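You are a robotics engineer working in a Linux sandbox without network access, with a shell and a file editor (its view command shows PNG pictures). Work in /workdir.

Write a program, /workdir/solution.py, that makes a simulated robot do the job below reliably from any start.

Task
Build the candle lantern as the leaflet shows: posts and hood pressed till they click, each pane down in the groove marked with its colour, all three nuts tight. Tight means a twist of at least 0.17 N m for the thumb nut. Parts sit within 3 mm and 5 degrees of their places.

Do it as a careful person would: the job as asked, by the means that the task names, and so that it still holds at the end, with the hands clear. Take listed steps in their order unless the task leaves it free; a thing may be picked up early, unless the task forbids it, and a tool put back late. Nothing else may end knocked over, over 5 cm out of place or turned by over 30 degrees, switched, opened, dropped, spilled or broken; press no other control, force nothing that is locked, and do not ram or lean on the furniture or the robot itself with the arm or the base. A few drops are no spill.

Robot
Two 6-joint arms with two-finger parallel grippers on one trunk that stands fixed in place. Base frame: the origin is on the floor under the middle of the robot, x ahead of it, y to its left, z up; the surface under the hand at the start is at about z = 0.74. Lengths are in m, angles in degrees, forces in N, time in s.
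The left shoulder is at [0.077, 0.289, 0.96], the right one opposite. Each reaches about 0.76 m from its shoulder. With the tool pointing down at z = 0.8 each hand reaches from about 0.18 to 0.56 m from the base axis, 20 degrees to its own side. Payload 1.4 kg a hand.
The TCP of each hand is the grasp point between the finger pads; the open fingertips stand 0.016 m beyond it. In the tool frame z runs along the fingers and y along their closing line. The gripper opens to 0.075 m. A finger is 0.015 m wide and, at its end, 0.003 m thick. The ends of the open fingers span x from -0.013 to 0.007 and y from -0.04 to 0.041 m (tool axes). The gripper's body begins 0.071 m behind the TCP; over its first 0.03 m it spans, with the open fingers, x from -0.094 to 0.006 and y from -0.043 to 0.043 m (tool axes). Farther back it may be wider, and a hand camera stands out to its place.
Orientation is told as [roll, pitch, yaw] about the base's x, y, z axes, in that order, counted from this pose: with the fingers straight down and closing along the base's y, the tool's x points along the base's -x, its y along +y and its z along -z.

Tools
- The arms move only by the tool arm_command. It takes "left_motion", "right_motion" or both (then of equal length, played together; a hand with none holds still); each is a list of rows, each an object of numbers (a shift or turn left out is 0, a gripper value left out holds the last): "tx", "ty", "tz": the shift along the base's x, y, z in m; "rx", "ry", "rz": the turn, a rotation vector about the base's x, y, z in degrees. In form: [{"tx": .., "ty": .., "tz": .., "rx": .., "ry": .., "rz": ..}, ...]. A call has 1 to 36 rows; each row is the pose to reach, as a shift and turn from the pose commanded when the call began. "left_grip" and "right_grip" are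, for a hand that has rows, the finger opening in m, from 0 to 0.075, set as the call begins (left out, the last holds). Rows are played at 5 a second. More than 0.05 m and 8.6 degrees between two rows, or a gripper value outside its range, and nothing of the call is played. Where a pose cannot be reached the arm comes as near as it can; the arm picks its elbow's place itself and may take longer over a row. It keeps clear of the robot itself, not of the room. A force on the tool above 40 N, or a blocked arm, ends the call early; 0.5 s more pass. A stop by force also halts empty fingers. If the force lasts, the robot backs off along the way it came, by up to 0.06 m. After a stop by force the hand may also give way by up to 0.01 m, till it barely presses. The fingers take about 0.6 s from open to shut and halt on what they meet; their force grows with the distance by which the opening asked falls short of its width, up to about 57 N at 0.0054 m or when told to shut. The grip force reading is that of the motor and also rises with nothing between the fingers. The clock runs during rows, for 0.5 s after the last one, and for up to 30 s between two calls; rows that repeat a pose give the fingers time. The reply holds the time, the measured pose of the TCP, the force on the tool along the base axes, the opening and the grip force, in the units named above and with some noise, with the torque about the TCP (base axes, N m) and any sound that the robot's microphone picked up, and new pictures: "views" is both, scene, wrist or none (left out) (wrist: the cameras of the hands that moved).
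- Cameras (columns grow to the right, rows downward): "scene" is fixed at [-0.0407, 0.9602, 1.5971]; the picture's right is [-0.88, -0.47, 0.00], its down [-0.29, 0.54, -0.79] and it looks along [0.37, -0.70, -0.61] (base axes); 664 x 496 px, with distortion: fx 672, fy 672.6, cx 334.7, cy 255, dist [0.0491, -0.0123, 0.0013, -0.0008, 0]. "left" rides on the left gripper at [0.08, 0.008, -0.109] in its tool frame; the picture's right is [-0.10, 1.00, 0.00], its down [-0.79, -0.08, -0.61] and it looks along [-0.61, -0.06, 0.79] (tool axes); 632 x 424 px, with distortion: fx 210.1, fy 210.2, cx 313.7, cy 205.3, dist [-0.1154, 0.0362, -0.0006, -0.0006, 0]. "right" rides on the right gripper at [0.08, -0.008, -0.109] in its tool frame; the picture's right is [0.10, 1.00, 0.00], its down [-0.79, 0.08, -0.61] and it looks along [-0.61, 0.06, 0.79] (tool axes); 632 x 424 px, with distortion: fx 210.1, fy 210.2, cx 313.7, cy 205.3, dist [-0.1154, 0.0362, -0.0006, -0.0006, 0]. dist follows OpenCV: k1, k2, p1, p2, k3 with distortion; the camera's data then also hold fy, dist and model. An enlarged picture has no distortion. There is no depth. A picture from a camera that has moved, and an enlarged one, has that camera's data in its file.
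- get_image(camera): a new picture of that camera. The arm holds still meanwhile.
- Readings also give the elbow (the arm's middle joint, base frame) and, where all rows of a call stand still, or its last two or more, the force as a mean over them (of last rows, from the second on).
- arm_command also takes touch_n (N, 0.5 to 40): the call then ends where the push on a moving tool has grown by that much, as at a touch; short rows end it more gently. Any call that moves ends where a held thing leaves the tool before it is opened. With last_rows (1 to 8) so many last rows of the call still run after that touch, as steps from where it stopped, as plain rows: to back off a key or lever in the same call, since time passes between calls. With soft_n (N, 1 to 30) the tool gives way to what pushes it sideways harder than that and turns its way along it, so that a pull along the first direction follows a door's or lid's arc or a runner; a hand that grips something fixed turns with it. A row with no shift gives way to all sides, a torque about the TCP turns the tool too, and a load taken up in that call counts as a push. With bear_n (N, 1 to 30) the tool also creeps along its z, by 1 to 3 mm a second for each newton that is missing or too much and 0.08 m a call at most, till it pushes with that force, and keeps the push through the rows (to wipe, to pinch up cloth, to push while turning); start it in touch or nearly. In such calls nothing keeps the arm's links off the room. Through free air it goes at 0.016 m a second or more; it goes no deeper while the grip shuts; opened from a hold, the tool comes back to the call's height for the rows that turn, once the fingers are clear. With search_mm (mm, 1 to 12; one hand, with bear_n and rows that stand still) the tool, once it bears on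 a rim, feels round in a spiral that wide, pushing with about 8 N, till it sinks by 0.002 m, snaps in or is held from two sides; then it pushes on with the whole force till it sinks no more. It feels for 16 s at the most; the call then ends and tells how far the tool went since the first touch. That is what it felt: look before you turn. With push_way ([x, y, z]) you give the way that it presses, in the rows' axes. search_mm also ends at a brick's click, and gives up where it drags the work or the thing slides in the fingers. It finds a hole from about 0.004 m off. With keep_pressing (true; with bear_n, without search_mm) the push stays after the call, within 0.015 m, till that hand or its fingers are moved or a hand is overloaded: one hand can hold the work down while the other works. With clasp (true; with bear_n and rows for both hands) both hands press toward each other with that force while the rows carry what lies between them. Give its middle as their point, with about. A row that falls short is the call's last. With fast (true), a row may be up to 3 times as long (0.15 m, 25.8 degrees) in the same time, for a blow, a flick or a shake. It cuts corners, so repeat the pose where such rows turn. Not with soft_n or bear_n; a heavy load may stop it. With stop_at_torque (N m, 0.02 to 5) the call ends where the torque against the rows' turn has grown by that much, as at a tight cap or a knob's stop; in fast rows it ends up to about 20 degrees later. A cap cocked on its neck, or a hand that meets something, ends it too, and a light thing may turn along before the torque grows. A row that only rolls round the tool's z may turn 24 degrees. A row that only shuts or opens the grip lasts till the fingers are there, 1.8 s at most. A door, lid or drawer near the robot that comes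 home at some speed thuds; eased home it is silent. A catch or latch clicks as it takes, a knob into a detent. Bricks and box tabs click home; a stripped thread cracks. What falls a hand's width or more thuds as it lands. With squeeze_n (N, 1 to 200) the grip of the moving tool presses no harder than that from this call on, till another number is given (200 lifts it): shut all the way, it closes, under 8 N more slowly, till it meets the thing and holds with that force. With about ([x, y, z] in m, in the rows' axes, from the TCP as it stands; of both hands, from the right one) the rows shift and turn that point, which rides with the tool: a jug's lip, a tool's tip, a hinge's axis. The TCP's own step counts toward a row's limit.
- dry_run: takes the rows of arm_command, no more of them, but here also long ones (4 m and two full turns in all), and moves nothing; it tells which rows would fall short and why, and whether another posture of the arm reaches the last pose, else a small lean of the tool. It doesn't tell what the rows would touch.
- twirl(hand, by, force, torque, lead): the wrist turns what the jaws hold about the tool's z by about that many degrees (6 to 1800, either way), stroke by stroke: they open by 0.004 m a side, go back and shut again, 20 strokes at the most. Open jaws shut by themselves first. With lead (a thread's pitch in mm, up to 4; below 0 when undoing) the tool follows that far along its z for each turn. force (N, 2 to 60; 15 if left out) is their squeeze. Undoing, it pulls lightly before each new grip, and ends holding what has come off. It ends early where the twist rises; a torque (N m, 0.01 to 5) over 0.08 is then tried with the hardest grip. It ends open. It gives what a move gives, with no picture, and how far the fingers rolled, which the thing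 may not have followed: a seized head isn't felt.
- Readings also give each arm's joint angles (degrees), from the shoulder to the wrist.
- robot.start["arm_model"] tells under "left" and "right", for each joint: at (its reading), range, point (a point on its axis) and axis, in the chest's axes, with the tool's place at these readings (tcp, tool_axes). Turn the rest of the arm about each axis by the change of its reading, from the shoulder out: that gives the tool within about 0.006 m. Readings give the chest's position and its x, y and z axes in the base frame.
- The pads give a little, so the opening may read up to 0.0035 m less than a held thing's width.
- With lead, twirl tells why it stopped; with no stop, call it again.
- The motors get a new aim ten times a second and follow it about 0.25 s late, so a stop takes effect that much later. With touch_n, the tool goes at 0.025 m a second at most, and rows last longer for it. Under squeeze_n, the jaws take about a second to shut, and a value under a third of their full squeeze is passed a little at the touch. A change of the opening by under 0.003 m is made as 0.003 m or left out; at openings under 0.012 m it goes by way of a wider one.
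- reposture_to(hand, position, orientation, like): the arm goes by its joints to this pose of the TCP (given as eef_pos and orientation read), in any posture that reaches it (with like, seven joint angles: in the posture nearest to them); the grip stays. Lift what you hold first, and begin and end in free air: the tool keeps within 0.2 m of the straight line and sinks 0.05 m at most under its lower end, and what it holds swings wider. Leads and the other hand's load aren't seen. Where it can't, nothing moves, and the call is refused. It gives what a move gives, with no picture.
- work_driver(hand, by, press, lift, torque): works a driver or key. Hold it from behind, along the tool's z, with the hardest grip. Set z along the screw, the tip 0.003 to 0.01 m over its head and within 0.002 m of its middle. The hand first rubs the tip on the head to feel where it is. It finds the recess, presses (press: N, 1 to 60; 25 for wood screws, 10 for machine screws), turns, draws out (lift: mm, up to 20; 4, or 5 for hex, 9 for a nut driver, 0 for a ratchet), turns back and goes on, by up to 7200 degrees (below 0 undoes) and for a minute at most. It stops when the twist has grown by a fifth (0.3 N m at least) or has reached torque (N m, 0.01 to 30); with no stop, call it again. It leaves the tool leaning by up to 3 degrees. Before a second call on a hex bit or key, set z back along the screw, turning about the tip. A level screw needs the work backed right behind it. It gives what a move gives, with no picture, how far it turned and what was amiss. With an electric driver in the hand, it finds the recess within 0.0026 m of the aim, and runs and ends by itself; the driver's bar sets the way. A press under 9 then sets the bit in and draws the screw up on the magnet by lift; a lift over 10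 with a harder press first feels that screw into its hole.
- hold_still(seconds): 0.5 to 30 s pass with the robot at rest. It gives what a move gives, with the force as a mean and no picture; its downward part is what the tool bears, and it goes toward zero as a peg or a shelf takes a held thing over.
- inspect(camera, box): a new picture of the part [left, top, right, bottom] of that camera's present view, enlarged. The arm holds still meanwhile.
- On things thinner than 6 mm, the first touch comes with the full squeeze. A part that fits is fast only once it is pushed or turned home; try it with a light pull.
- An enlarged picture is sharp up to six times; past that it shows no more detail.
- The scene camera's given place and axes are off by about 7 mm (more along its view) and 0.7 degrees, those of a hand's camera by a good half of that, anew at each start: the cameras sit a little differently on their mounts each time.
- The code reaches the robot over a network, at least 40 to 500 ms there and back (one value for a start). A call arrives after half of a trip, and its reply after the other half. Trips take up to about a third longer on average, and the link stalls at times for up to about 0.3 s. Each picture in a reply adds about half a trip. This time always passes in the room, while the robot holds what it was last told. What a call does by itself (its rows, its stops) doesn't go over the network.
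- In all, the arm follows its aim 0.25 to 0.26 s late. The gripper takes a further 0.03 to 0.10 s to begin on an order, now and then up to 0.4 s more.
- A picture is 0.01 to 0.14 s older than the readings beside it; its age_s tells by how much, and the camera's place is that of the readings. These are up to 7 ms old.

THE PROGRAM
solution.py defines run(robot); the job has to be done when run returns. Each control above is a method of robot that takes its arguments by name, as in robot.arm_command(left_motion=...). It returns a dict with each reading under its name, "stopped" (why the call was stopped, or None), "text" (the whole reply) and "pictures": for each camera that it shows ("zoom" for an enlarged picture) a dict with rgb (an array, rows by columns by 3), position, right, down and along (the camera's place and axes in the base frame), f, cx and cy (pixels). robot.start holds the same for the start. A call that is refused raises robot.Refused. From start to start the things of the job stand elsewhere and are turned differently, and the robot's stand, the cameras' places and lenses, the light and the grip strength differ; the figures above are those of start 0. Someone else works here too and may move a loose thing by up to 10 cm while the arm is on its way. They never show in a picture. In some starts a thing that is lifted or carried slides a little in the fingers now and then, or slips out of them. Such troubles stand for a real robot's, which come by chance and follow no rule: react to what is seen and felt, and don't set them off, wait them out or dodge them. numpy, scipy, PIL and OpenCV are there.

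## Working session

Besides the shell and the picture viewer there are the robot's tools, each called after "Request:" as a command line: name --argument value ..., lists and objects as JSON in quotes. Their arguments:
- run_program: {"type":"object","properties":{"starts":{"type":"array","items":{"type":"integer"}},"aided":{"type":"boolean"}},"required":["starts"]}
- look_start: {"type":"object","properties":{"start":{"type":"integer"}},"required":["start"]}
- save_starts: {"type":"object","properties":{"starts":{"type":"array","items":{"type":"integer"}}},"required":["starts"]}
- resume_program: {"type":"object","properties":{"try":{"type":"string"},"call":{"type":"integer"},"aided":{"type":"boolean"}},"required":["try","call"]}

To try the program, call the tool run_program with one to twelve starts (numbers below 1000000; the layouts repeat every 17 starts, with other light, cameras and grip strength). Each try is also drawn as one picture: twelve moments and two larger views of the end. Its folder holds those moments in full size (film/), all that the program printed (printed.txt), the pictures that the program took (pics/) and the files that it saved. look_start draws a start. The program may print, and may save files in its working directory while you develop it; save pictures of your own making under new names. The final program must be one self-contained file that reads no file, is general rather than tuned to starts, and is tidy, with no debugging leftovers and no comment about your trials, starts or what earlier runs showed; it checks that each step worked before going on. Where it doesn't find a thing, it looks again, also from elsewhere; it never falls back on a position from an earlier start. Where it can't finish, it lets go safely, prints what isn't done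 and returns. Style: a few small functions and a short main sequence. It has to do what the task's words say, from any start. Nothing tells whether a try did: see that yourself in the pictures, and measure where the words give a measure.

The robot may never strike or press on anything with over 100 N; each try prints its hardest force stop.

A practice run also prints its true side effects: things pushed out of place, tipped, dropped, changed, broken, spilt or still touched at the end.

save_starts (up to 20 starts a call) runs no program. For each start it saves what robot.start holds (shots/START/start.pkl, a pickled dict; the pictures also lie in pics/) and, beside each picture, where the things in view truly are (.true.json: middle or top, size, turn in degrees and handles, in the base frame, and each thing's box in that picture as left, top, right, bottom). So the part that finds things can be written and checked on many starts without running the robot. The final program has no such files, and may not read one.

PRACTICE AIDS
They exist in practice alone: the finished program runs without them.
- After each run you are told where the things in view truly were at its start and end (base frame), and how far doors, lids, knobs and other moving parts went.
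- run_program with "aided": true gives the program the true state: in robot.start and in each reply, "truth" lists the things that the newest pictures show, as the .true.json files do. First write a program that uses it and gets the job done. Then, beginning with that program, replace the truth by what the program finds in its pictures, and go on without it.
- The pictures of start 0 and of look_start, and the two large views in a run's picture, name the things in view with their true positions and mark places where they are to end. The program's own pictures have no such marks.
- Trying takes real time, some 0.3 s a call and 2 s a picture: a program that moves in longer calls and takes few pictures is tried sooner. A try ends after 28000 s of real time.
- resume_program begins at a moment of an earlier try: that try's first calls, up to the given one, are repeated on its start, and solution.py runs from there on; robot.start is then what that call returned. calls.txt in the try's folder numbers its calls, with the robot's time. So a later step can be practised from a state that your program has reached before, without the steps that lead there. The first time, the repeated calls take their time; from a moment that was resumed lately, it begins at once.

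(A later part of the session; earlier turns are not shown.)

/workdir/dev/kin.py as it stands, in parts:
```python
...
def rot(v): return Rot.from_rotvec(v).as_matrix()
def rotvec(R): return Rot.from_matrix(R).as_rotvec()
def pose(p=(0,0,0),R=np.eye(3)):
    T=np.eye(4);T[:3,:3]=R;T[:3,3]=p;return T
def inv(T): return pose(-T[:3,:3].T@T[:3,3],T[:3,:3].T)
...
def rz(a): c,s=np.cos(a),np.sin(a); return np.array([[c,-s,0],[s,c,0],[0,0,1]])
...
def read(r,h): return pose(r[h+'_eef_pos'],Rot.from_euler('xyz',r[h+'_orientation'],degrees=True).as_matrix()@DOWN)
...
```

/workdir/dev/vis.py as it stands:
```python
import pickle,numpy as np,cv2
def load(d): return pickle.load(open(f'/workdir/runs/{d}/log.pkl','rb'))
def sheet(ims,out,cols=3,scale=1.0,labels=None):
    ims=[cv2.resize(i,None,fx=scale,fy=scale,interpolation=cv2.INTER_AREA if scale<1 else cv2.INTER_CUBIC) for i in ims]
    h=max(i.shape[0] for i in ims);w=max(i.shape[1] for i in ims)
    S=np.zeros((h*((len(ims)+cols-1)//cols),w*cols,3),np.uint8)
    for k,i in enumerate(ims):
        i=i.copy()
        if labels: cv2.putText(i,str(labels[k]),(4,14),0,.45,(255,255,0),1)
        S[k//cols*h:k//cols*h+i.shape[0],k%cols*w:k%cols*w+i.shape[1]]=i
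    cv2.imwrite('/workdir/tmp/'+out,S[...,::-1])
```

View /workdir/tmp/a.png

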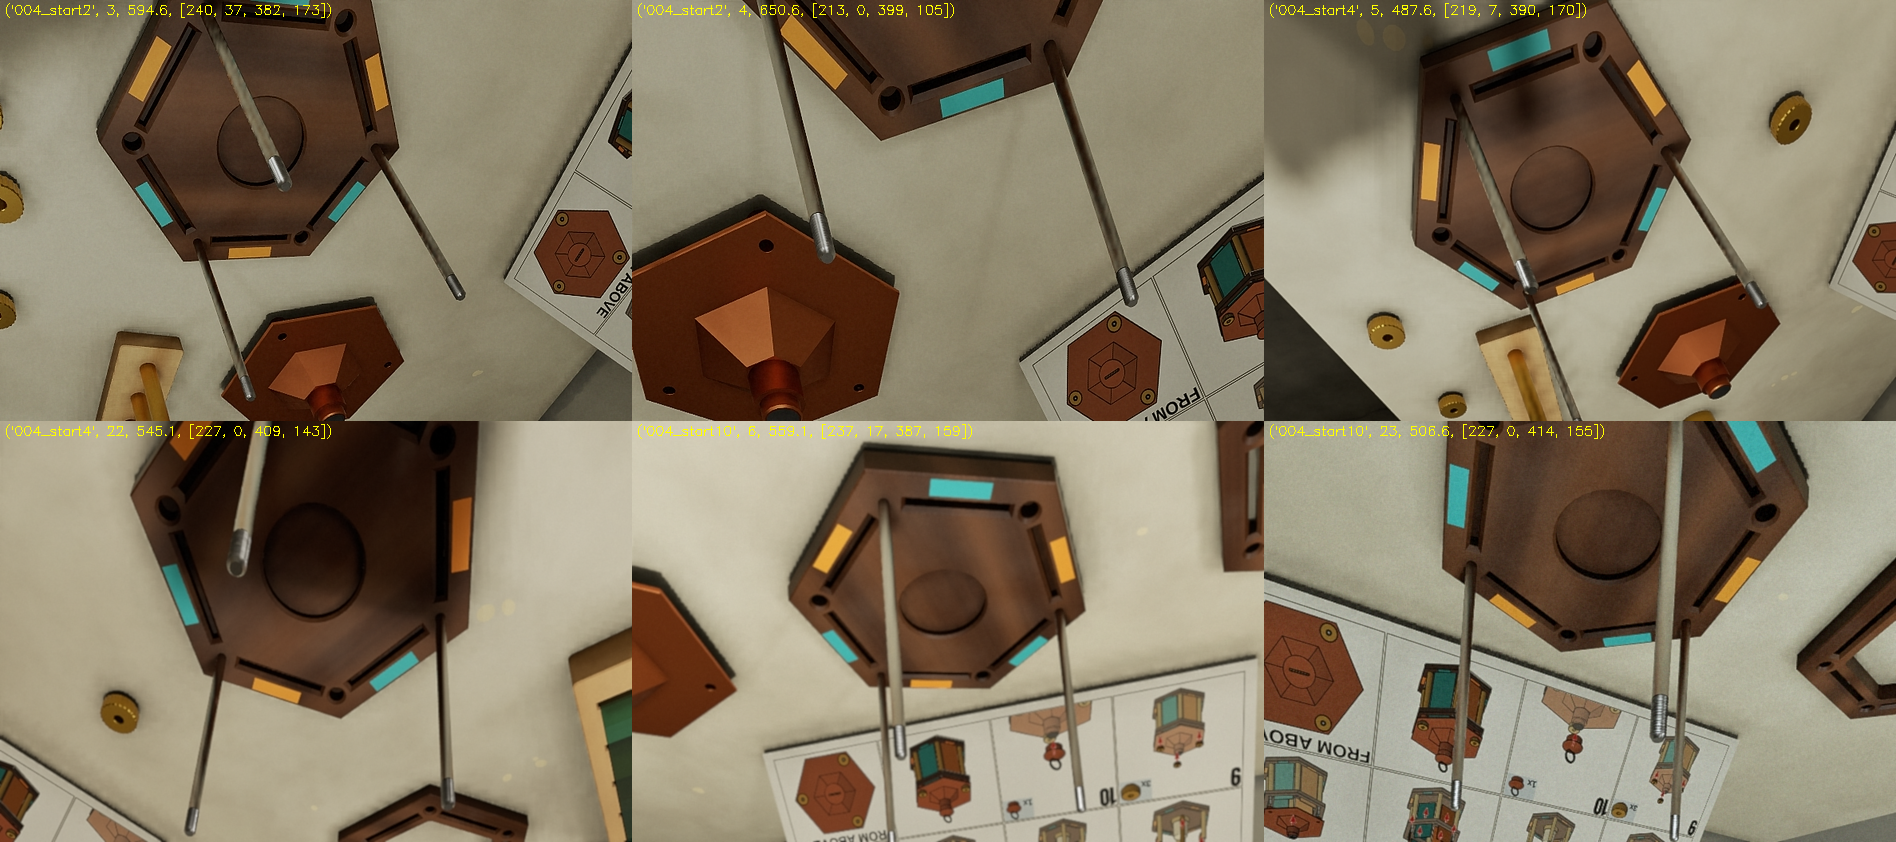

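```bash
cd /workdir/dev; cat > m1.py <<'E'
from vis import *
from kin import *
import json
def campose(p): return pose(p['position'],np.c_[p['right'],p['down'],p['along']])
def rectify(p,T,z,half=.1,res=.0002):
    # T: object pose in camera frame
    n=int(2*half/res);g=(np.arange(n)-n/2+.5)*res
    X=np.stack([*np.meshgrid(g,-g),np.full((n,n),z)],-1)@T[:3,:3].T+T[:3,3]
    u=X[...,:2]/X[...,2:]*p['f']+(p['cx'],p['cy'])
    return cv2.remap(p['rgb'],u[...,0].astype('f4'),u[...,1].astype('f4'),cv2.INTER_CUBIC)
if __name__=='__main__':
    D=load('004_start3');ims=[]
    tr={t['name']:t for t in D['start']['truth']}
    for k,(n,z) in enumerate((('lantern base',.754),('slotted frame',.752),('copper roof',.748))):
        p=D['log'][k]['pic'];t=tr[n]
        T=inv(campose(p))@pose((*t['centre'][:2],0),rz(np.radians(t['yaw'])))
        ims.append(rectify(p,T,z,.11,.00033))
    sheet(ims,'a.png',3)
E
python3 m1.py
```

```text
(no output)
```

View /workdir/tmp/a.png

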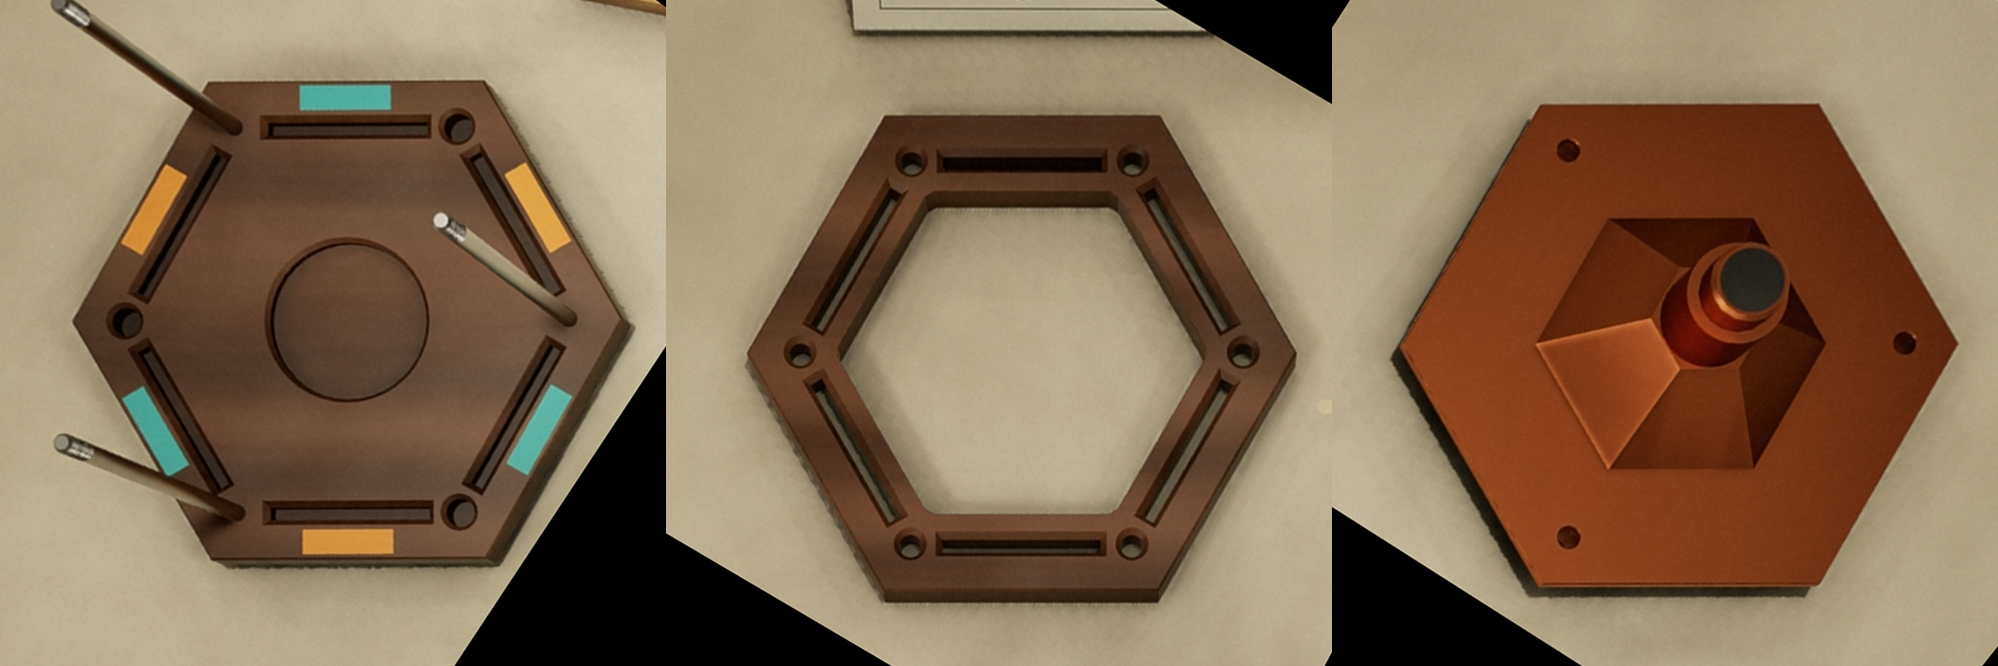

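```bash
cd /workdir/dev; cat > see.py <<'E'
from kin import *
import cv2
MM=.001
def unit(v): return v/np.linalg.norm(v,axis=-1,keepdims=True)
def apply(T,P): return P@T[:3,:3].T+T[:3,3]
def nudge(T,d): return T@pose(d[:3],rot(d[3:]))
def gap(A,B):
    D=inv(A)@B;return np.r_[D[:3,3],rotvec(D[:3,:3])]
def carry(T):
    "matrix taking a small move told in frame b to frame a, T = pose of b in a"
    R=T[:3,:3];A=np.zeros((6,6));A[:3,:3]=A[3:,3:]=R;A[:3,3:]=np.cross(np.eye(3),T[:3,3])@R;return A

class Shape:
    def __init__(s,edges=None,tubes=(),solids=()):
        s.edges=np.zeros((0,3,3)) if edges is None else edges;s.tubes=list(tubes);s.solids=list(solids)
    def __add__(s,o): return Shape(np.r_[s.edges,o.edges],s.tubes+o.tubes,s.solids+o.solids)
    def at(s,T):
        E=s.edges@T[:3,:3].T;E[:,0]+=T[:3,3]
        return Shape(E,[(apply(T,e),r) for e,r in s.tubes],[F@inv(T) for F in s.solids])
    def around(s,angles): return sum((s.at(pose(R=rz(np.radians(a)))) for a in angles),Shape())
    def bulk(s): return Shape(solids=s.solids)
    def outline(s,eye,hiders=()):
        P,D,N=s.edges[:,0],s.edges[:,1],s.edges[:,2]
        keep=((eye-P)*N).sum(1)>=0;P,D=[P[keep]],[D[keep]]
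        for (a,b),r in s.tubes:
            u=unit(b-a);v=eye-a;v-=u*(v@u);c=min(r/np.linalg.norm(v),1);v=unit(v)
            A=spaced(a,b,.003)
            for side in (1,-1):
                P.append(A+r*(c*v+side*np.sqrt(1-c*c)*np.cross(u,v)));D.append(np.tile(u,(len(A),1)))
        P,D=np.concatenate(P),np.concatenate(D)
        keep=~hidden(P,eye,[*s.solids,*hiders])
        return P[keep],D[keep]
def hidden(P,eye,solids):
    out=np.zeros(len(P),bool)
    for F in solids:
        a=P@F[:,:3].T+F[:,3];b=F[:,:3]@eye+F[:,3]
        t=a/np.where(a==b,1e-12,a-b)
        enter=np.where(b<a,t,0).max(1,initial=0);leave=np.where(b>=a,t,1).min(1,initial=1)
        out|=np.maximum(enter,0)<np.minimum(leave,1)
    return out
def spaced(a,b,step):
    n=max(2,round(np.linalg.norm(b-a)/step));return a+(b-a)*((np.arange(n)+.5)/n)[:,None]
def lines(pairs,step=.003,facing=(0,0,0)):
    E=[[p,unit(np.subtract(b,a)),facing] for a,b in pairs for p in spaced(np.array(a,float),np.array(b,float),step)]
    return Shape(np.array(E,float))
def loop(P,step=.003,facing=(0,0,0)): return lines(zip(P,np.roll(P,-1,0)),step,facing)
def ngon(n,r,z,turn=0):
    a=np.arange(n)*2*np.pi/n+turn;return np.c_[r*np.cos(a),r*np.sin(a),np.full(n,z)]
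def rect(x,y,z): return np.array([(x,y,z),(-x,y,z),(-x,-y,z),(x,-y,z)],float)
def ring(r,z,lean=None,step=.002):
    P=ngon(max(12,round(2*np.pi*r/step)),r,z);out=P*(1,1,0)/r
    return Shape(np.stack([P,np.cross((0,0,1),out),0*P if lean is None else (0,0,1)+lean*out],1))
def solid(P,shrink=.0003):
    from scipy.spatial import ConvexHull
    F=np.unique(ConvexHull(P).equations.round(7),axis=0);F[:,3]+=shrink;return Shape(solids=[F])
def prism(A,B,step=.003): return loop(A,step)+loop(B,step)+lines(zip(A,B),step)+solid(np.r_[A,B])
def tube(r,z0,z1): return Shape(tubes=[(np.array([(0,0,z0),(0,0,z1)],float),r)])+solid(np.r_[ngon(16,r,z0),ngon(16,r,z1)],.0002)
def drum(r,z0,z1): return tube(r,z0,z1)+ring(r,z0)+ring(r,z1)

class Picture:
    def __init__(s,pic):
        s.rgb,s.f,s.c=pic['rgb'],pic['f'],np.array([pic['cx'],pic['cy']])
        s.img=cv2.GaussianBlur(s.rgb.astype('f4'),(0,0),.8);s.maps={}
    def project(s,X): return X[...,:2]/np.maximum(X[...,2:],.01)*s.f+s.c
    def inside(s,uv,m=3): return (uv>m).all(-1)&(uv<np.array(s.rgb.shape[1::-1])-1-m).all(-1)
    def sample(s,img,uv,mode=cv2.INTER_LINEAR):
        return cv2.remap(img,uv.astype('f4'),None,mode,borderMode=cv2.BORDER_REPLICATE)
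    def sight(s,shape,T,hiders=()):
        P,D=shape.outline(inv(T)[:3,3],hiders);X=apply(T,P);uv=s.project(X)
        t=s.project(X+1e-4*D@T[:3,:3].T)-uv;L=np.linalg.norm(t,axis=1)
        keep=s.inside(uv)&(X[:,2]>.02)&(L>.15e-4*s.f/X[:,2])
        P,X,uv,n=P[keep],X[keep],uv[keep],(t/(L[:,None]+1e-12))[keep][:,::-1]*(1,-1)
        G=np.zeros((len(P),2,3));G[:,0,0]=G[:,1,1]=1;G[:,:,2]=-X[:,:2]/X[:,2:]
        G=G*(s.f/X[:,2])[:,None,None]@T[:3,:3]
        return P,uv,n,np.concatenate([G,np.cross(P[:,None],G)],2)
    def edge_maps(s,blur):
        if blur not in s.maps:
            k=max(1,int(blur/2));img=cv2.resize(s.img,None,fx=1/min(k,2),fy=1/min(k,2),interpolation=cv2.INTER_AREA)
            gx,gy=(cv2.Sobel(img,-1,*d,scale=1/8) for d in ((1,0),(0,1)))
            xx,yy,xy=(gx*gx).sum(2),(gy*gy).sum(2),(gx*gy).sum(2)
            power=(xx+yy)/(img.mean(2)+30)**2;angle=np.arctan2(2*xy,xx-yy);strength=power/(power+.08**2)
            out=[]
            for b in range(8):
                m=(strength*np.exp(6*(np.cos(angle-b*np.pi/4)-1))).astype('f4');q=blur/min(k,2)
                m=cv2.GaussianBlur(cv2.GaussianBlur(m,(0,0),1)**2,(0,0),q)
                out.append(np.sqrt(m*q))
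            s.maps[blur]=np.array(out),min(k,2)
        return s.maps[blur]
    def search(s,shape,T,L,hiders=(),tries=1500):
        rng=np.random.default_rng(0);P,uv,n,J=s.sight(shape,T,hiders)
        if len(P)<12: return T
        pick=rng.permutation(len(P))[:250];P,n,J=P[pick],n[pick],J[pick]
        bins=np.round(np.arctan2(n[:,1],n[:,0])*8/np.pi).astype(int)%8
        reach=np.sqrt(((J@L)**2).sum((1,2)).mean())
        best=np.zeros((1,L.shape[1]));spread=np.eye(L.shape[1])*1.2
        U,S,Vt=np.linalg.svd((J@L).reshape(-1,L.shape[1])/np.sqrt(len(P)),full_matrices=False)
        for blur in (12,6,3,1.5):
            if blur>max(reach/2,1.5): continue
            maps,k=s.edge_maps(blur)
            for _ in range(2):
                Z=np.r_[best,best[rng.integers(len(best),size=tries)]+rng.normal(size=(tries,L.shape[1]))@spread]
                d=Z@L.T;X=(P@Rot.from_rotvec(d[:,3:]).as_matrix().transpose(0,2,1)+d[:,None,:3])
                u=np.round((s.project(apply(T,X))+.5)/k-.5).astype(int)
                ok=(u>=0).all(-1)&(u<maps.shape[:0:-1]).all(-1);u[~ok]=0
                score=(maps[bins,u[...,1],u[...,0]]*ok).mean(1)
                score=score/score.max()-.004*(Z**2).sum(1)
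                best=Z[np.argsort(-score)[:30]];spread=np.minimum(.7*blur/S,.5)[:,None]*Vt
        return nudge(T,L@best[0])
    def crossings(s,uv,n,reach):
        k=np.arange(-reach-2,reach+2.1,.5);t=n[:,::-1]*(1,-1)
        prof=sum(s.sample(s.img,uv[:,None]+k[:,None]*n[:,None]+a*t[:,None]) for a in (-1.5,0,1.5))/3
        g=np.linalg.norm(prof[:,2:]-prof[:,:-2],axis=2);level=prof[:,1:-1].mean(2)+30
        a,b,c=g[:,:-2],g[:,1:-1],g[:,2:]
        at=k[2:-2]+.25*(a-c)/np.minimum(a-2*b+c,-1e-6)
        q=(b/level[:,1:-1])**2
        return np.where((b>a)&(b>=c),at,0),np.where((b>a)&(b>=c),q/(q+.08**2),0)
    def measure(s,shape,T,width,hiders=()):
        P,uv,n,J=s.sight(shape,T,hiders)
        if not len(P): return np.zeros((0,6)),np.zeros(0),np.zeros(0)
        at,q=s.crossings(uv,n,int(2.5*width)+1)
        w=q**2*np.exp(-.5*(at/width)**2);j=w.argmax(1);i=np.arange(len(P))
        return np.einsum('nk,nkj->nj',n,J),at[i,j],w[i,j]
    def fit(s,shape,T0,L,hiders=(),search=True):
        T=s.search(shape,T0,L,hiders) if search else T0
        z=np.linalg.lstsq(L,gap(T0,T),rcond=None)[0]
        for width in (3,2,1.5,1,1,1):
            J,r,w=s.measure(shape,T,width,hiders);A=J@L;W=w/(1.5*width)**2
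            H=A.T*W@A+np.eye(len(z));z=z+np.linalg.solve(H,A.T*W@r-z);T=nudge(T0,L@z)
        return T,L@np.linalg.inv(H)@L.T,(w.mean() if len(w) else 0),len(w)
def draw(p,shape,T,hiders=(),scale=1,im=None,col=(0,255,0)):
    if im is None: im=cv2.resize(p.rgb,None,fx=scale,fy=scale,interpolation=cv2.INTER_CUBIC)
    P,uv,n,J=p.sight(shape,T,hiders);w=p.measure(shape,T,1,hiders)[2]
    for u,k in zip(uv,w): cv2.circle(im,tuple(np.round(((u+.5)*scale-.5)*16).astype(int)),12,col if k>.3 else (255,0,0),-1,cv2.LINE_AA,4)
    return im
E
cat > m2.py <<'E'
from vis import *
from see import *
from m1 import campose
import time
def base(R=.092,H=.014,rr=.0735,ma=.074,mw=.015,mh=.004,rad=.003,top=.149,rec=.027,hr=.0062,ga=.064,gl=.0285,gw=.0038):
    s=prism(ngon(6,R,0),ngon(6,R,H))+ring(rec,H)
    s+=loop(rect(mh,mw,H)+(ma,0,0),.002).around(range(30,360,60))
    s+=loop(rect(gw,gl,H)+(ga,0,0),.004).around(range(30,360,60))
    s+=ring(hr,H).at(pose((rr,0,0))).around((60,180,300))
    s+=(tube(rad,H,top-.001)+ring(rad-.0007,top,step=.001)).at(pose((rr,0,0))).around((0,120,240))
    return s
if __name__=='__main__':
  S=base();out={}
  for d in ('004_start2','004_start4','004_start10','004_start3'):
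    D=load(d);tr={t['name']:t for t in D['start']['truth']};t=tr['lantern base']
    B=pose((*t['centre'][:2],.74),rz(np.radians(t['yaw'])));ims=[];lab=[];res=[]
    for k,e in enumerate(D['log']):
        if e['cam']=='scene': continue
        t0=time.time();p=Picture(e['pic']);C=campose(e['pic']);T0=inv(C)@B
        Tc=read(e['r'],e['cam'])
        L=np.c_[carry(inv(B)@Tc)@np.diag([.006]*3+[.05]*3)]
        T,cov,q,n=p.fit(S,T0,L)
        T,cov,q,n=p.fit(S,T,L*.15)
        Ct=B@inv(T);E=gap(Tc,Ct@inv(C)@Tc)
        res.append(dict(e={k:v for k,v in e.items() if k!='pic'},T=T,cov=cov,q=q,n=n,C=C,B=B,k=k))
        if d=='004_start2':print(k,e['cam'],e['tag'],round(q,2),n,np.round(E[:3]*1000,1),np.round(np.degrees(E[3:]),2),np.round(np.sqrt(np.diag(cov))*1000,2),round(time.time()-t0,2))
        ims.append(draw(p,S,T));lab.append(f'{k} {q:.2f}')
    print(d,np.round([r['q'] for r in res],2))
    out[d]=res
    if d=='004_start2': sheet(ims[:6],'a.png',3,1,lab)
  pickle.dump(out,open('/workdir/tmp/basefits.pkl','wb'))
E
python3 m2.py
```

```text
3 left base 0.67 1002 [-10.2  -4.6  -0.2] [-5.21 -2.85  0.61] [0.09 0.14 0.22 1.31 1.   0.75] 0.7
4 left base 0.7 403 [-13.7 -10.8  -5.2] [-0.87 -5.58 -1.14] [0.2  0.13 0.3  0.88 1.   1.45] 0.6
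5 left base 0.65 970 [-11.3  -4.4  -0.1] [-5.23 -2.19  1.49] [0.08 0.14 0.2  1.47 0.93 0.77] 0.52
6 left base 0.65 573 [-14.4 -10.7  -5.6] [-0.91 -5.66 -0.76] [0.16 0.1  0.16 0.64 0.8  0.94] 0.58
7 left base 0.65 518 [-16.7  -5.7   1.1] [-4.1  -2.69  1.63] [0.09 0.16 0.22 1.08 1.   1.57] 0.61
8 left base 0.66 809 [-12.9  -8.7  -5.4] [-2.87 -5.74 -0.15] [0.16 0.13 0.19 0.93 1.11 0.91] 0.64
9 left base 0.62 833 [-13.  -11.6  -8.3] [-0.4  -5.96 -2.56] [0.19 0.07 0.16 0.78 1.26 1.1 ] 0.57
10 left base 0.66 804 [-12.2 -14.3  -7.5] [ 1.37 -5.27 -2.72] [0.2  0.06 0.15 0.71 1.12 1.09] 0.63
11 left base 0.64 681 [-4.5 -8.2 -1. ] [-2.23 -5.76  1.69] [0.15 0.16 0.22 0.93 0.94 0.85] 0.65
12 left base 0.66 443 [-14.7  -7.3  -5.7] [-3.12 -5.38 -0.01] [0.17 0.18 0.27 1.27 1.3  1.6 ] 0.65
13 left base 0.68 651 [ -9.  -11.9   0.8] [-2.14 -5.17  0.62] [0.13 0.12 0.22 0.74 0.79 0.89] 0.62
14 left base 0.68 843 [-13.7  -7.   -3.9] [-3.5  -4.78  0.21] [0.14 0.13 0.19 1.01 1.1  0.85] 0.64
15 left base 0.68 889 [-10.6 -10.8  -0.7] [-1.76 -5.55 -1.51] [0.11 0.07 0.16 0.7  0.98 0.88] 0.65
16 left base 0.62 1016 [  0.3 -14.3  -7.5] [ 4.24 -3.86 -3.43] [0.22 0.06 0.18 0.79 1.17 1.01] 0.73
17 left back1 0.63 982 [  0.1 -13.9  -8. ] [ 4.29 -3.85 -3.65] [0.22 0.06 0.17 0.77 1.13 1.  ] 0.73
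18 left back-1 0.63 1046 [  1.8 -15.9  -9.5] [ 4.47 -3.64 -3.28] [0.21 0.06 0.17 0.77 1.1  0.99] 0.7
19 left back1 0.62 989 [ -0.1 -13.9  -8.2] [ 4.29 -3.77 -3.63] [0.22 0.06 0.18 0.79 1.15 1.  ] 0.66
20 left back-1 0.63 1043 [  1.6 -16.   -9.3] [ 4.44 -3.68 -3.26] [0.21 0.06 0.18 0.78 1.12 0.99] 0.65
21 right base 0.61 1116 [ 2.3 -0.7  9.5] [-1.17 -0.11 -3.  ] [0.07 0.19 0.18 1.07 0.78 0.81] 0.67
22 right base 0.64 732 [ 2.7 -1.3 11.6] [-1.33  1.58 -4.01] [0.09 0.11 0.16 0.9  0.87 0.68] 0.67
23 right base 0.63 1064 [ 0.6 -8.4 14.2] [ 1.31  0.55 -5.21] [0.17 0.06 0.15 0.74 1.05 0.94] 0.65
24 right base 0.62 1124 [ 5.3 -1.5 11.9] [-0.6   1.38 -4.72] [0.17 0.11 0.16 0.86 1.05 0.82] 0.57
25 right base 0.6 609 [-1.  -4.9 11. ] [-2.18  2.3  -4.55] [0.11 0.14 0.21 0.9  0.89 1.13] 0.58
26 right base 0.6 1105 [ 4.2 -7.  12.6] [ 0.37  1.41 -4.57] [0.18 0.08 0.16 0.82 1.15 0.93] 0.57
27 right base 0.58 1105 [ 1.9  0.7 10.6] [-1.29 -0.3  -3.1 ] [0.08 0.22 0.2  1.17 0.8  0.81] 0.66
28 right base 0.63 1040 [ 4.3 -3.2 12.9] [ 0.34  1.24 -5.22] [0.2  0.06 0.2  0.8  1.26 0.95] 0.68
29 right base 0.61 1087 [ 3.7 -0.2 10.5] [-1.3   0.8  -3.43] [0.1  0.16 0.14 1.   0.8  0.77] 0.56
30 right base 0.65 1087 [ 1.2  0.2 10.4] [-1.49 -0.16 -3.27] [0.05 0.14 0.16 1.24 0.76 0.81] 0.58
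31 right base 0.64 909 [ 5.1 -2.6 10.4] [-1.11  0.69 -3.3 ] [0.07 0.14 0.17 1.18 0.77 0.7 ] 0.66
32 right base 0.62 889 [ 4.7 -2.6 13. ] [ 0.05  1.46 -5.37] [0.17 0.05 0.18 0.69 1.37 0.93] 0.65
33 right base 0.6 1081 [ 4.  -6.9 10.9] [-0.25  1.37 -3.84] [0.11 0.1  0.18 1.16 1.3  0.84] 0.53
34 right base 0.61 1090 [ 4.7 -5.3 13.4] [ 0.1   1.44 -4.9 ] [0.2  0.08 0.17 0.82 1.15 0.91] 0.6
35 right back1 0.6 1091 [ 4.6 -2.9 11.9] [-0.14  1.32 -5.09] [0.2  0.08 0.17 0.81 1.14 0.91] 0.72
36 right back-1 0.6 1089 [ 4.7 -5.4 13.3] [ 0.19  1.37 -4.85] [0.2  0.08 0.17 0.83 1.17 0.92] 0.64
37 right back1 0.61 1090 [ 4.9 -2.9 12. ] [-0.13  1.34 -5.07] [0.21 0.08 0.17 0.81 1.15 0.9 ] 0.71
38 right back-1 0.6 1089 [ 4.6 -5.4 13.4] [ 0.19  1.4  -4.83] [0.2  0.08 0.17 0.82 1.16 0.92] 0.7
004_start2 [0.67 0.7  0.65 0.65 0.65 0.66 0.62 0.66 0.64 0.66 0.68 0.68 0.68 0.62 0.63 0.63 0.62 0.63 0.61 0.64 0.63 0.62 0.6  0.6  0.58 0.63 0.61 0.65 0.64 0.62 0.6  0.61 0.6  0.6  0.61 0.6 ]
004_start4 [0.63 0.62 0.62 0.62 0.6  0.6  0.61 0.59 0.62 0.6  0.66 0.61 0.63 0.59 0.59 0.59 0.59 0.59 0.54 0.56 0.57 0.59 0.53 0.54 0.53 0.57 0.53 0.59 0.59 0.56 0.53 0.52 0.53 0.53 0.53 0.52]
004_start10 [0.5  0.51 0.5  0.5  0.51 0.49 0.53 0.54 0.52 0.47 0.47 0.49 0.55 0.48 0.48 0.48 0.48 0.48 0.57 0.59 0.57 0.57 0.61 0.58 0.56 0.55 0.57 0.57 0.58 0.58 0.59 0.58 0.58 0.6  0.59 0.58]
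004_start3 [0.58 0.59 0.59 0.6  0.61 0.58 0.6  0.6  0.57 0.63 0.63 0.61 0.61 0.59 0.59 0.59 0.59 0.59 0.58 0.53 0.59 0.62 0.59 0.6  0.57 0.61 0.56 0.57 0.58 0.62 0.57 0.61 0.61 0.6  0.61 0.61]
```

View /workdir/tmp/a.png

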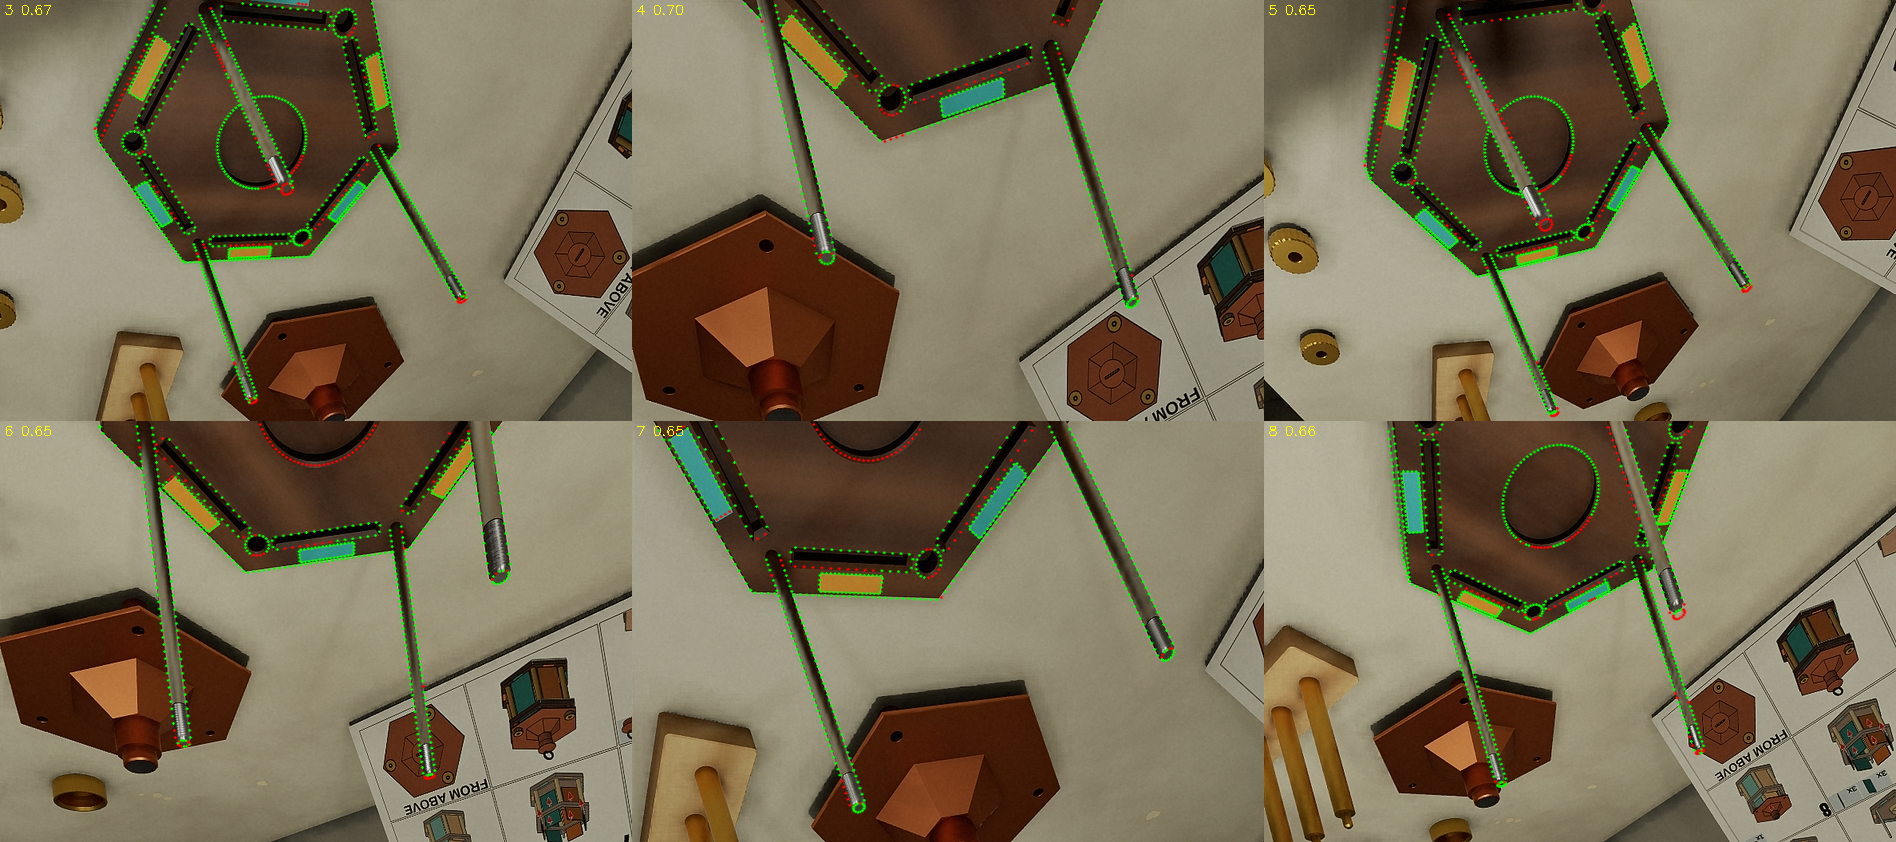

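```bash
cd /workdir/dev; cat > bundle.py <<'E'
from vis import *
from see import *
def bundle(fn,par,free,views,iters=4,width=1.2,L0=None,quiet=False):
    "views: list of dict(p=Picture,T=pose,hiders=..., L=optional)"
    par=dict(par)
    for it in range(iters):
        S=fn(**par);Sd=[fn(**{**par,k:par[k]+1e-8}) for k in free]
        H=np.eye(len(free))/.005**2;b=np.zeros(len(free));qs=[];keep=[]
        for v in views:
            p=v['p'];hid=v.get('hiders',());L=v.get('L',np.diag([.005]*3+[.03]*3))
            v['T'],_,q,_=p.fit(S,v['T'],L,hid,search=False);qs.append(q)
            P,uv,n,_=p.sight(S,v['T'],hid);J,r,w=p.measure(S,v['T'],width*(2 if it<iters//2 else 1),hid)
            K=[]
            for s in Sd:
                u2=p.sight(s,v['T'],hid)[1]
                K.append(((u2-uv)*n).sum(1)/1e-8 if len(u2)==len(uv) else np.zeros(len(uv)))
            K=np.array(K).T;K[np.abs(K)>1e5]=0;J=J@L
            A=np.linalg.inv(J.T*w@J+np.eye(L.shape[1]));C=K.T*w@J
            H+=K.T*w@K-C@A@C.T;b+=K.T*w@r-C@A@(J.T*w@r)
        d=np.linalg.solve(H,b)
        for k,x in zip(free,d): par[k]+=x
        if not quiet or it==iters-1: print(it,round(np.mean(qs),3),{k:round(float(par[k])*1000,2) for k in free})
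    print('sd',dict(zip(free,np.round(np.sqrt(np.diag(np.linalg.inv(H)))*1000,2).tolist())))
    return par
E
cat > m3.py <<'E'
from bundle import *
def base(R,H,Z0,rr,ma,mw,mh,rad,top,rec,rec2,c1,hr,hr2,c2,ga,gl,gw,c3,tr,th):
    s=prism(ngon(6,R,Z0),ngon(6,R,H))+ring(rec,H)+ring(rec2,H-c1,-1)
    s.solids=solid(np.r_[ngon(6,R,0),ngon(6,R,H-.002)]).solids
    s+=loop(rect(mh,mw,H+.0001)+(ma,0,0),.002).around(range(30,360,60))
    s+=(loop(rect(gw,gl,H)+(ga,0,0),.004)+loop(rect(gw-c3,gl-c3,H-c3)+(ga,0,0),.004)).around(range(30,360,60))
    s+=(ring(hr,H)+ring(hr2,H-c2,-1)).at(pose((rr,0,0))).around((60,180,300))
    s+=(tube(rad,H,top-.001)+ring(tr,top,step=.001)+ring(rad,th,step=.001)).at(pose((rr,0,0))).around((0,120,240))
    return s
par=dict(R=.092,H=.014,Z0=0,rr=.0735,ma=.074,mw=.015,mh=.004,rad=.003,top=.147,rec=.027,rec2=.026,c1=.001,hr=.0062,hr2=.0047,c2=.0015,ga=.064,gl=.0285,gw=.0038,c3=.0015,tr=.0023,th=.137)
F=pickle.load(open('/workdir/tmp/basefits.pkl','rb'));V=[]
for d in ('004_start2','004_start3'):
    D=load(d)
    for r in F[d]:
        if r['e']['tag']=='base': V.append(dict(p=Picture(D['log'][r['k']]['pic']),T=r['T']))
par=bundle(base,par,[k for k in par if k not in('R','H')],V[::2],8,quiet=True)
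v=V[2];v2=V[14]
sheet([draw(v['p'],base(**par),v['T'],scale=1.5) for v in (V[2],V[14])],'a.png',2)
E
time python3 m3.py
```

```text
7 0.73 {'Z0': -2.76, 'rr': 74.47, 'ma': 74.19, 'mw': 15.2, 'mh': 4.13, 'rad': 2.83, 'top': 147.25, 'rec': 27.68, 'rec2': 26.54, 'c1': 2.13, 'hr': 6.13, 'hr2': 4.76, 'c2': 1.78, 'ga': 64.48, 'gl': 28.78, 'gw': 4.12, 'c3': 2.05, 'tr': 2.27, 'th': 136.25}
sd {'Z0': 0.04, 'rr': 0.01, 'ma': 0.01, 'mw': 0.02, 'mh': 0.01, 'rad': 0.01, 'top': 0.04, 'rec': 0.02, 'rec2': 0.02, 'c1': 0.03, 'hr': 0.02, 'hr2': 0.02, 'c2': 0.04, 'ga': 0.01, 'gl': 0.02, 'gw': 0.01, 'c3': 0.01, 'tr': 0.02, 'th': 0.06}
real	0m24.670s
user	0m24.232s
sys	0m0.312s
```

View /workdir/tmp/a.png

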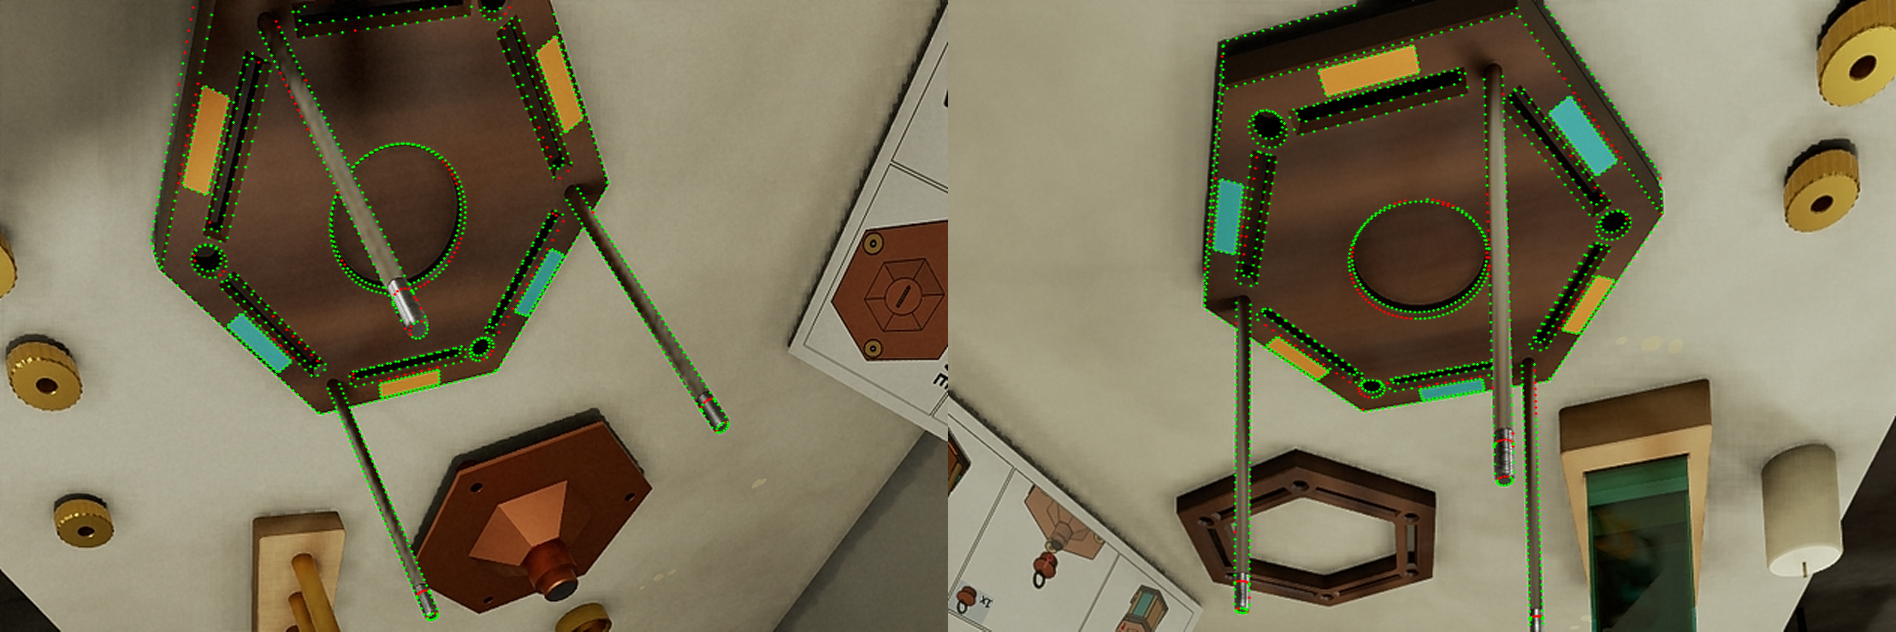

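```bash
cd /workdir/dev; python3 - <<'E'
import re
s=open('see.py').read()
s=s.replace("s.img=cv2.GaussianBlur(s.rgb.astype('f4'),(0,0),.8);s.maps={}","s.light=cv2.GaussianBlur((s.rgb.astype('f4')/255)**GAMMA[0],(0,0),.8);s.img=255*s.light**(1/GAMMA[0]);s.maps={}")
s=s.replace("MM=.001","MM=.001\nGAMMA=[2.2]")
s=s.replace("prof=sum(s.sample(s.img,","prof=sum(s.sample(s.light,")
s=s.replace("g=np.linalg.norm(prof[:,2:]-prof[:,:-2],axis=2);level=prof[:,1:-1].mean(2)+30","g=np.linalg.norm(prof[:,2:]-prof[:,:-2],axis=2);m=prof[:,1:-1].mean(2)+1e-4;level=GAMMA[0]*m*(1+30/255/m**(1/GAMMA[0]))")
open('see.py','w').write(s)
s=open('m3.py').read()
s=s[:s.index("par=dict(R")]+'''
if __name__=='__main__':
 import sys,see
 F=pickle.load(open('/workdir/tmp/basefits.pkl','rb'))
 for gam in (1.6,2.2,3):
  see.GAMMA[0]=gam
  for d in ('004_start2','004_start10'):
    par=dict(R=.092,H=.016,Z0=0,rr=.074,ma=.074,mw=.015,mh=.004,rad=.003,top=.149,rec=.0275,rec2=.0263,c1=.0015,hr=.0062,hr2=.0047,c2=.0015,ga=.0641,gl=.0286,gw=.0041,c3=.002,tr=.0023,th=.137)
    D=load(d);V=[]
    for r in F[d]:
        if r['e']['tag']=='base': V.append(dict(p=Picture(D['log'][r['k']]['pic']),T=r['T']@pose((0,0,-.002))))
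    print(gam,d)
    par=bundle(base,par,[k for k in par if k not in('rr','H')],V[::3],4,quiet=True)
'''
open('m3.py','w').write(s)
E
time python3 m3.py | grep -v ^sd
```

```text
1.6 004_start2
3 0.745 {'R': 91.55, 'Z0': -0.15, 'ma': 73.75, 'mw': 15.06, 'mh': 4.03, 'rad': 2.86, 'top': 148.58, 'rec': 27.52, 'rec2': 26.41, 'c1': 1.97, 'hr': 6.15, 'hr2': 4.85, 'c2': 1.7, 'ga': 64.08, 'gl': 28.64, 'gw': 4.13, 'c3': 1.99, 'tr': 2.43, 'th': 134.65}
1.6 004_start10
3 0.649 {'R': 91.72, 'Z0': 0.39, 'ma': 73.72, 'mw': 15.14, 'mh': 4.13, 'rad': 2.82, 'top': 148.56, 'rec': 27.48, 'rec2': 26.41, 'c1': 1.88, 'hr': 6.02, 'hr2': 4.73, 'c2': 1.58, 'ga': 64.21, 'gl': 28.58, 'gw': 4.19, 'c3': 2.01, 'tr': 2.47, 'th': 134.79}
2.2 004_start2
3 0.729 {'R': 91.59, 'Z0': -0.17, 'ma': 73.76, 'mw': 15.04, 'mh': 4.01, 'rad': 2.87, 'top': 148.49, 'rec': 27.53, 'rec2': 26.43, 'c1': 1.94, 'hr': 6.17, 'hr2': 4.92, 'c2': 1.69, 'ga': 64.08, 'gl': 28.67, 'gw': 4.15, 'c3': 1.97, 'tr': 2.55, 'th': 134.62}
2.2 004_start10
3 0.633 {'R': 91.84, 'Z0': 0.4, 'ma': 73.73, 'mw': 15.07, 'mh': 4.04, 'rad': 2.84, 'top': 148.64, 'rec': 27.51, 'rec2': 26.48, 'c1': 1.79, 'hr': 6.09, 'hr2': 4.85, 'c2': 1.54, 'ga': 64.27, 'gl': 28.65, 'gw': 4.31, 'c3': 1.99, 'tr': 2.51, 'th': 134.92}
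3 004_start2
3 0.705 {'R': 91.61, 'Z0': -0.24, 'ma': 73.78, 'mw': 15.02, 'mh': 3.99, 'rad': 2.88, 'top': 148.62, 'rec': 27.55, 'rec2': 26.45, 'c1': 1.92, 'hr': 6.19, 'hr2': 4.98, 'c2': 1.71, 'ga': 64.1, 'gl': 28.69, 'gw': 4.18, 'c3': 1.97, 'tr': 2.48, 'th': 134.67}
3 004_start10
3 0.61 {'R': 91.92, 'Z0': 0.33, 'ma': 73.75, 'mw': 14.99, 'mh': 3.96, 'rad': 2.87, 'top': 148.73, 'rec': 27.55, 'rec2': 26.55, 'c1': 1.71, 'hr': 6.16, 'hr2': 4.97, 'c2': 1.5, 'ga': 64.33, 'gl': 28.73, 'gw': 4.44, 'c3': 1.99, 'tr': 2.51, 'th': 135.0}
real	0m28.340s
user	0m27.935s
sys	0m0.386s
```

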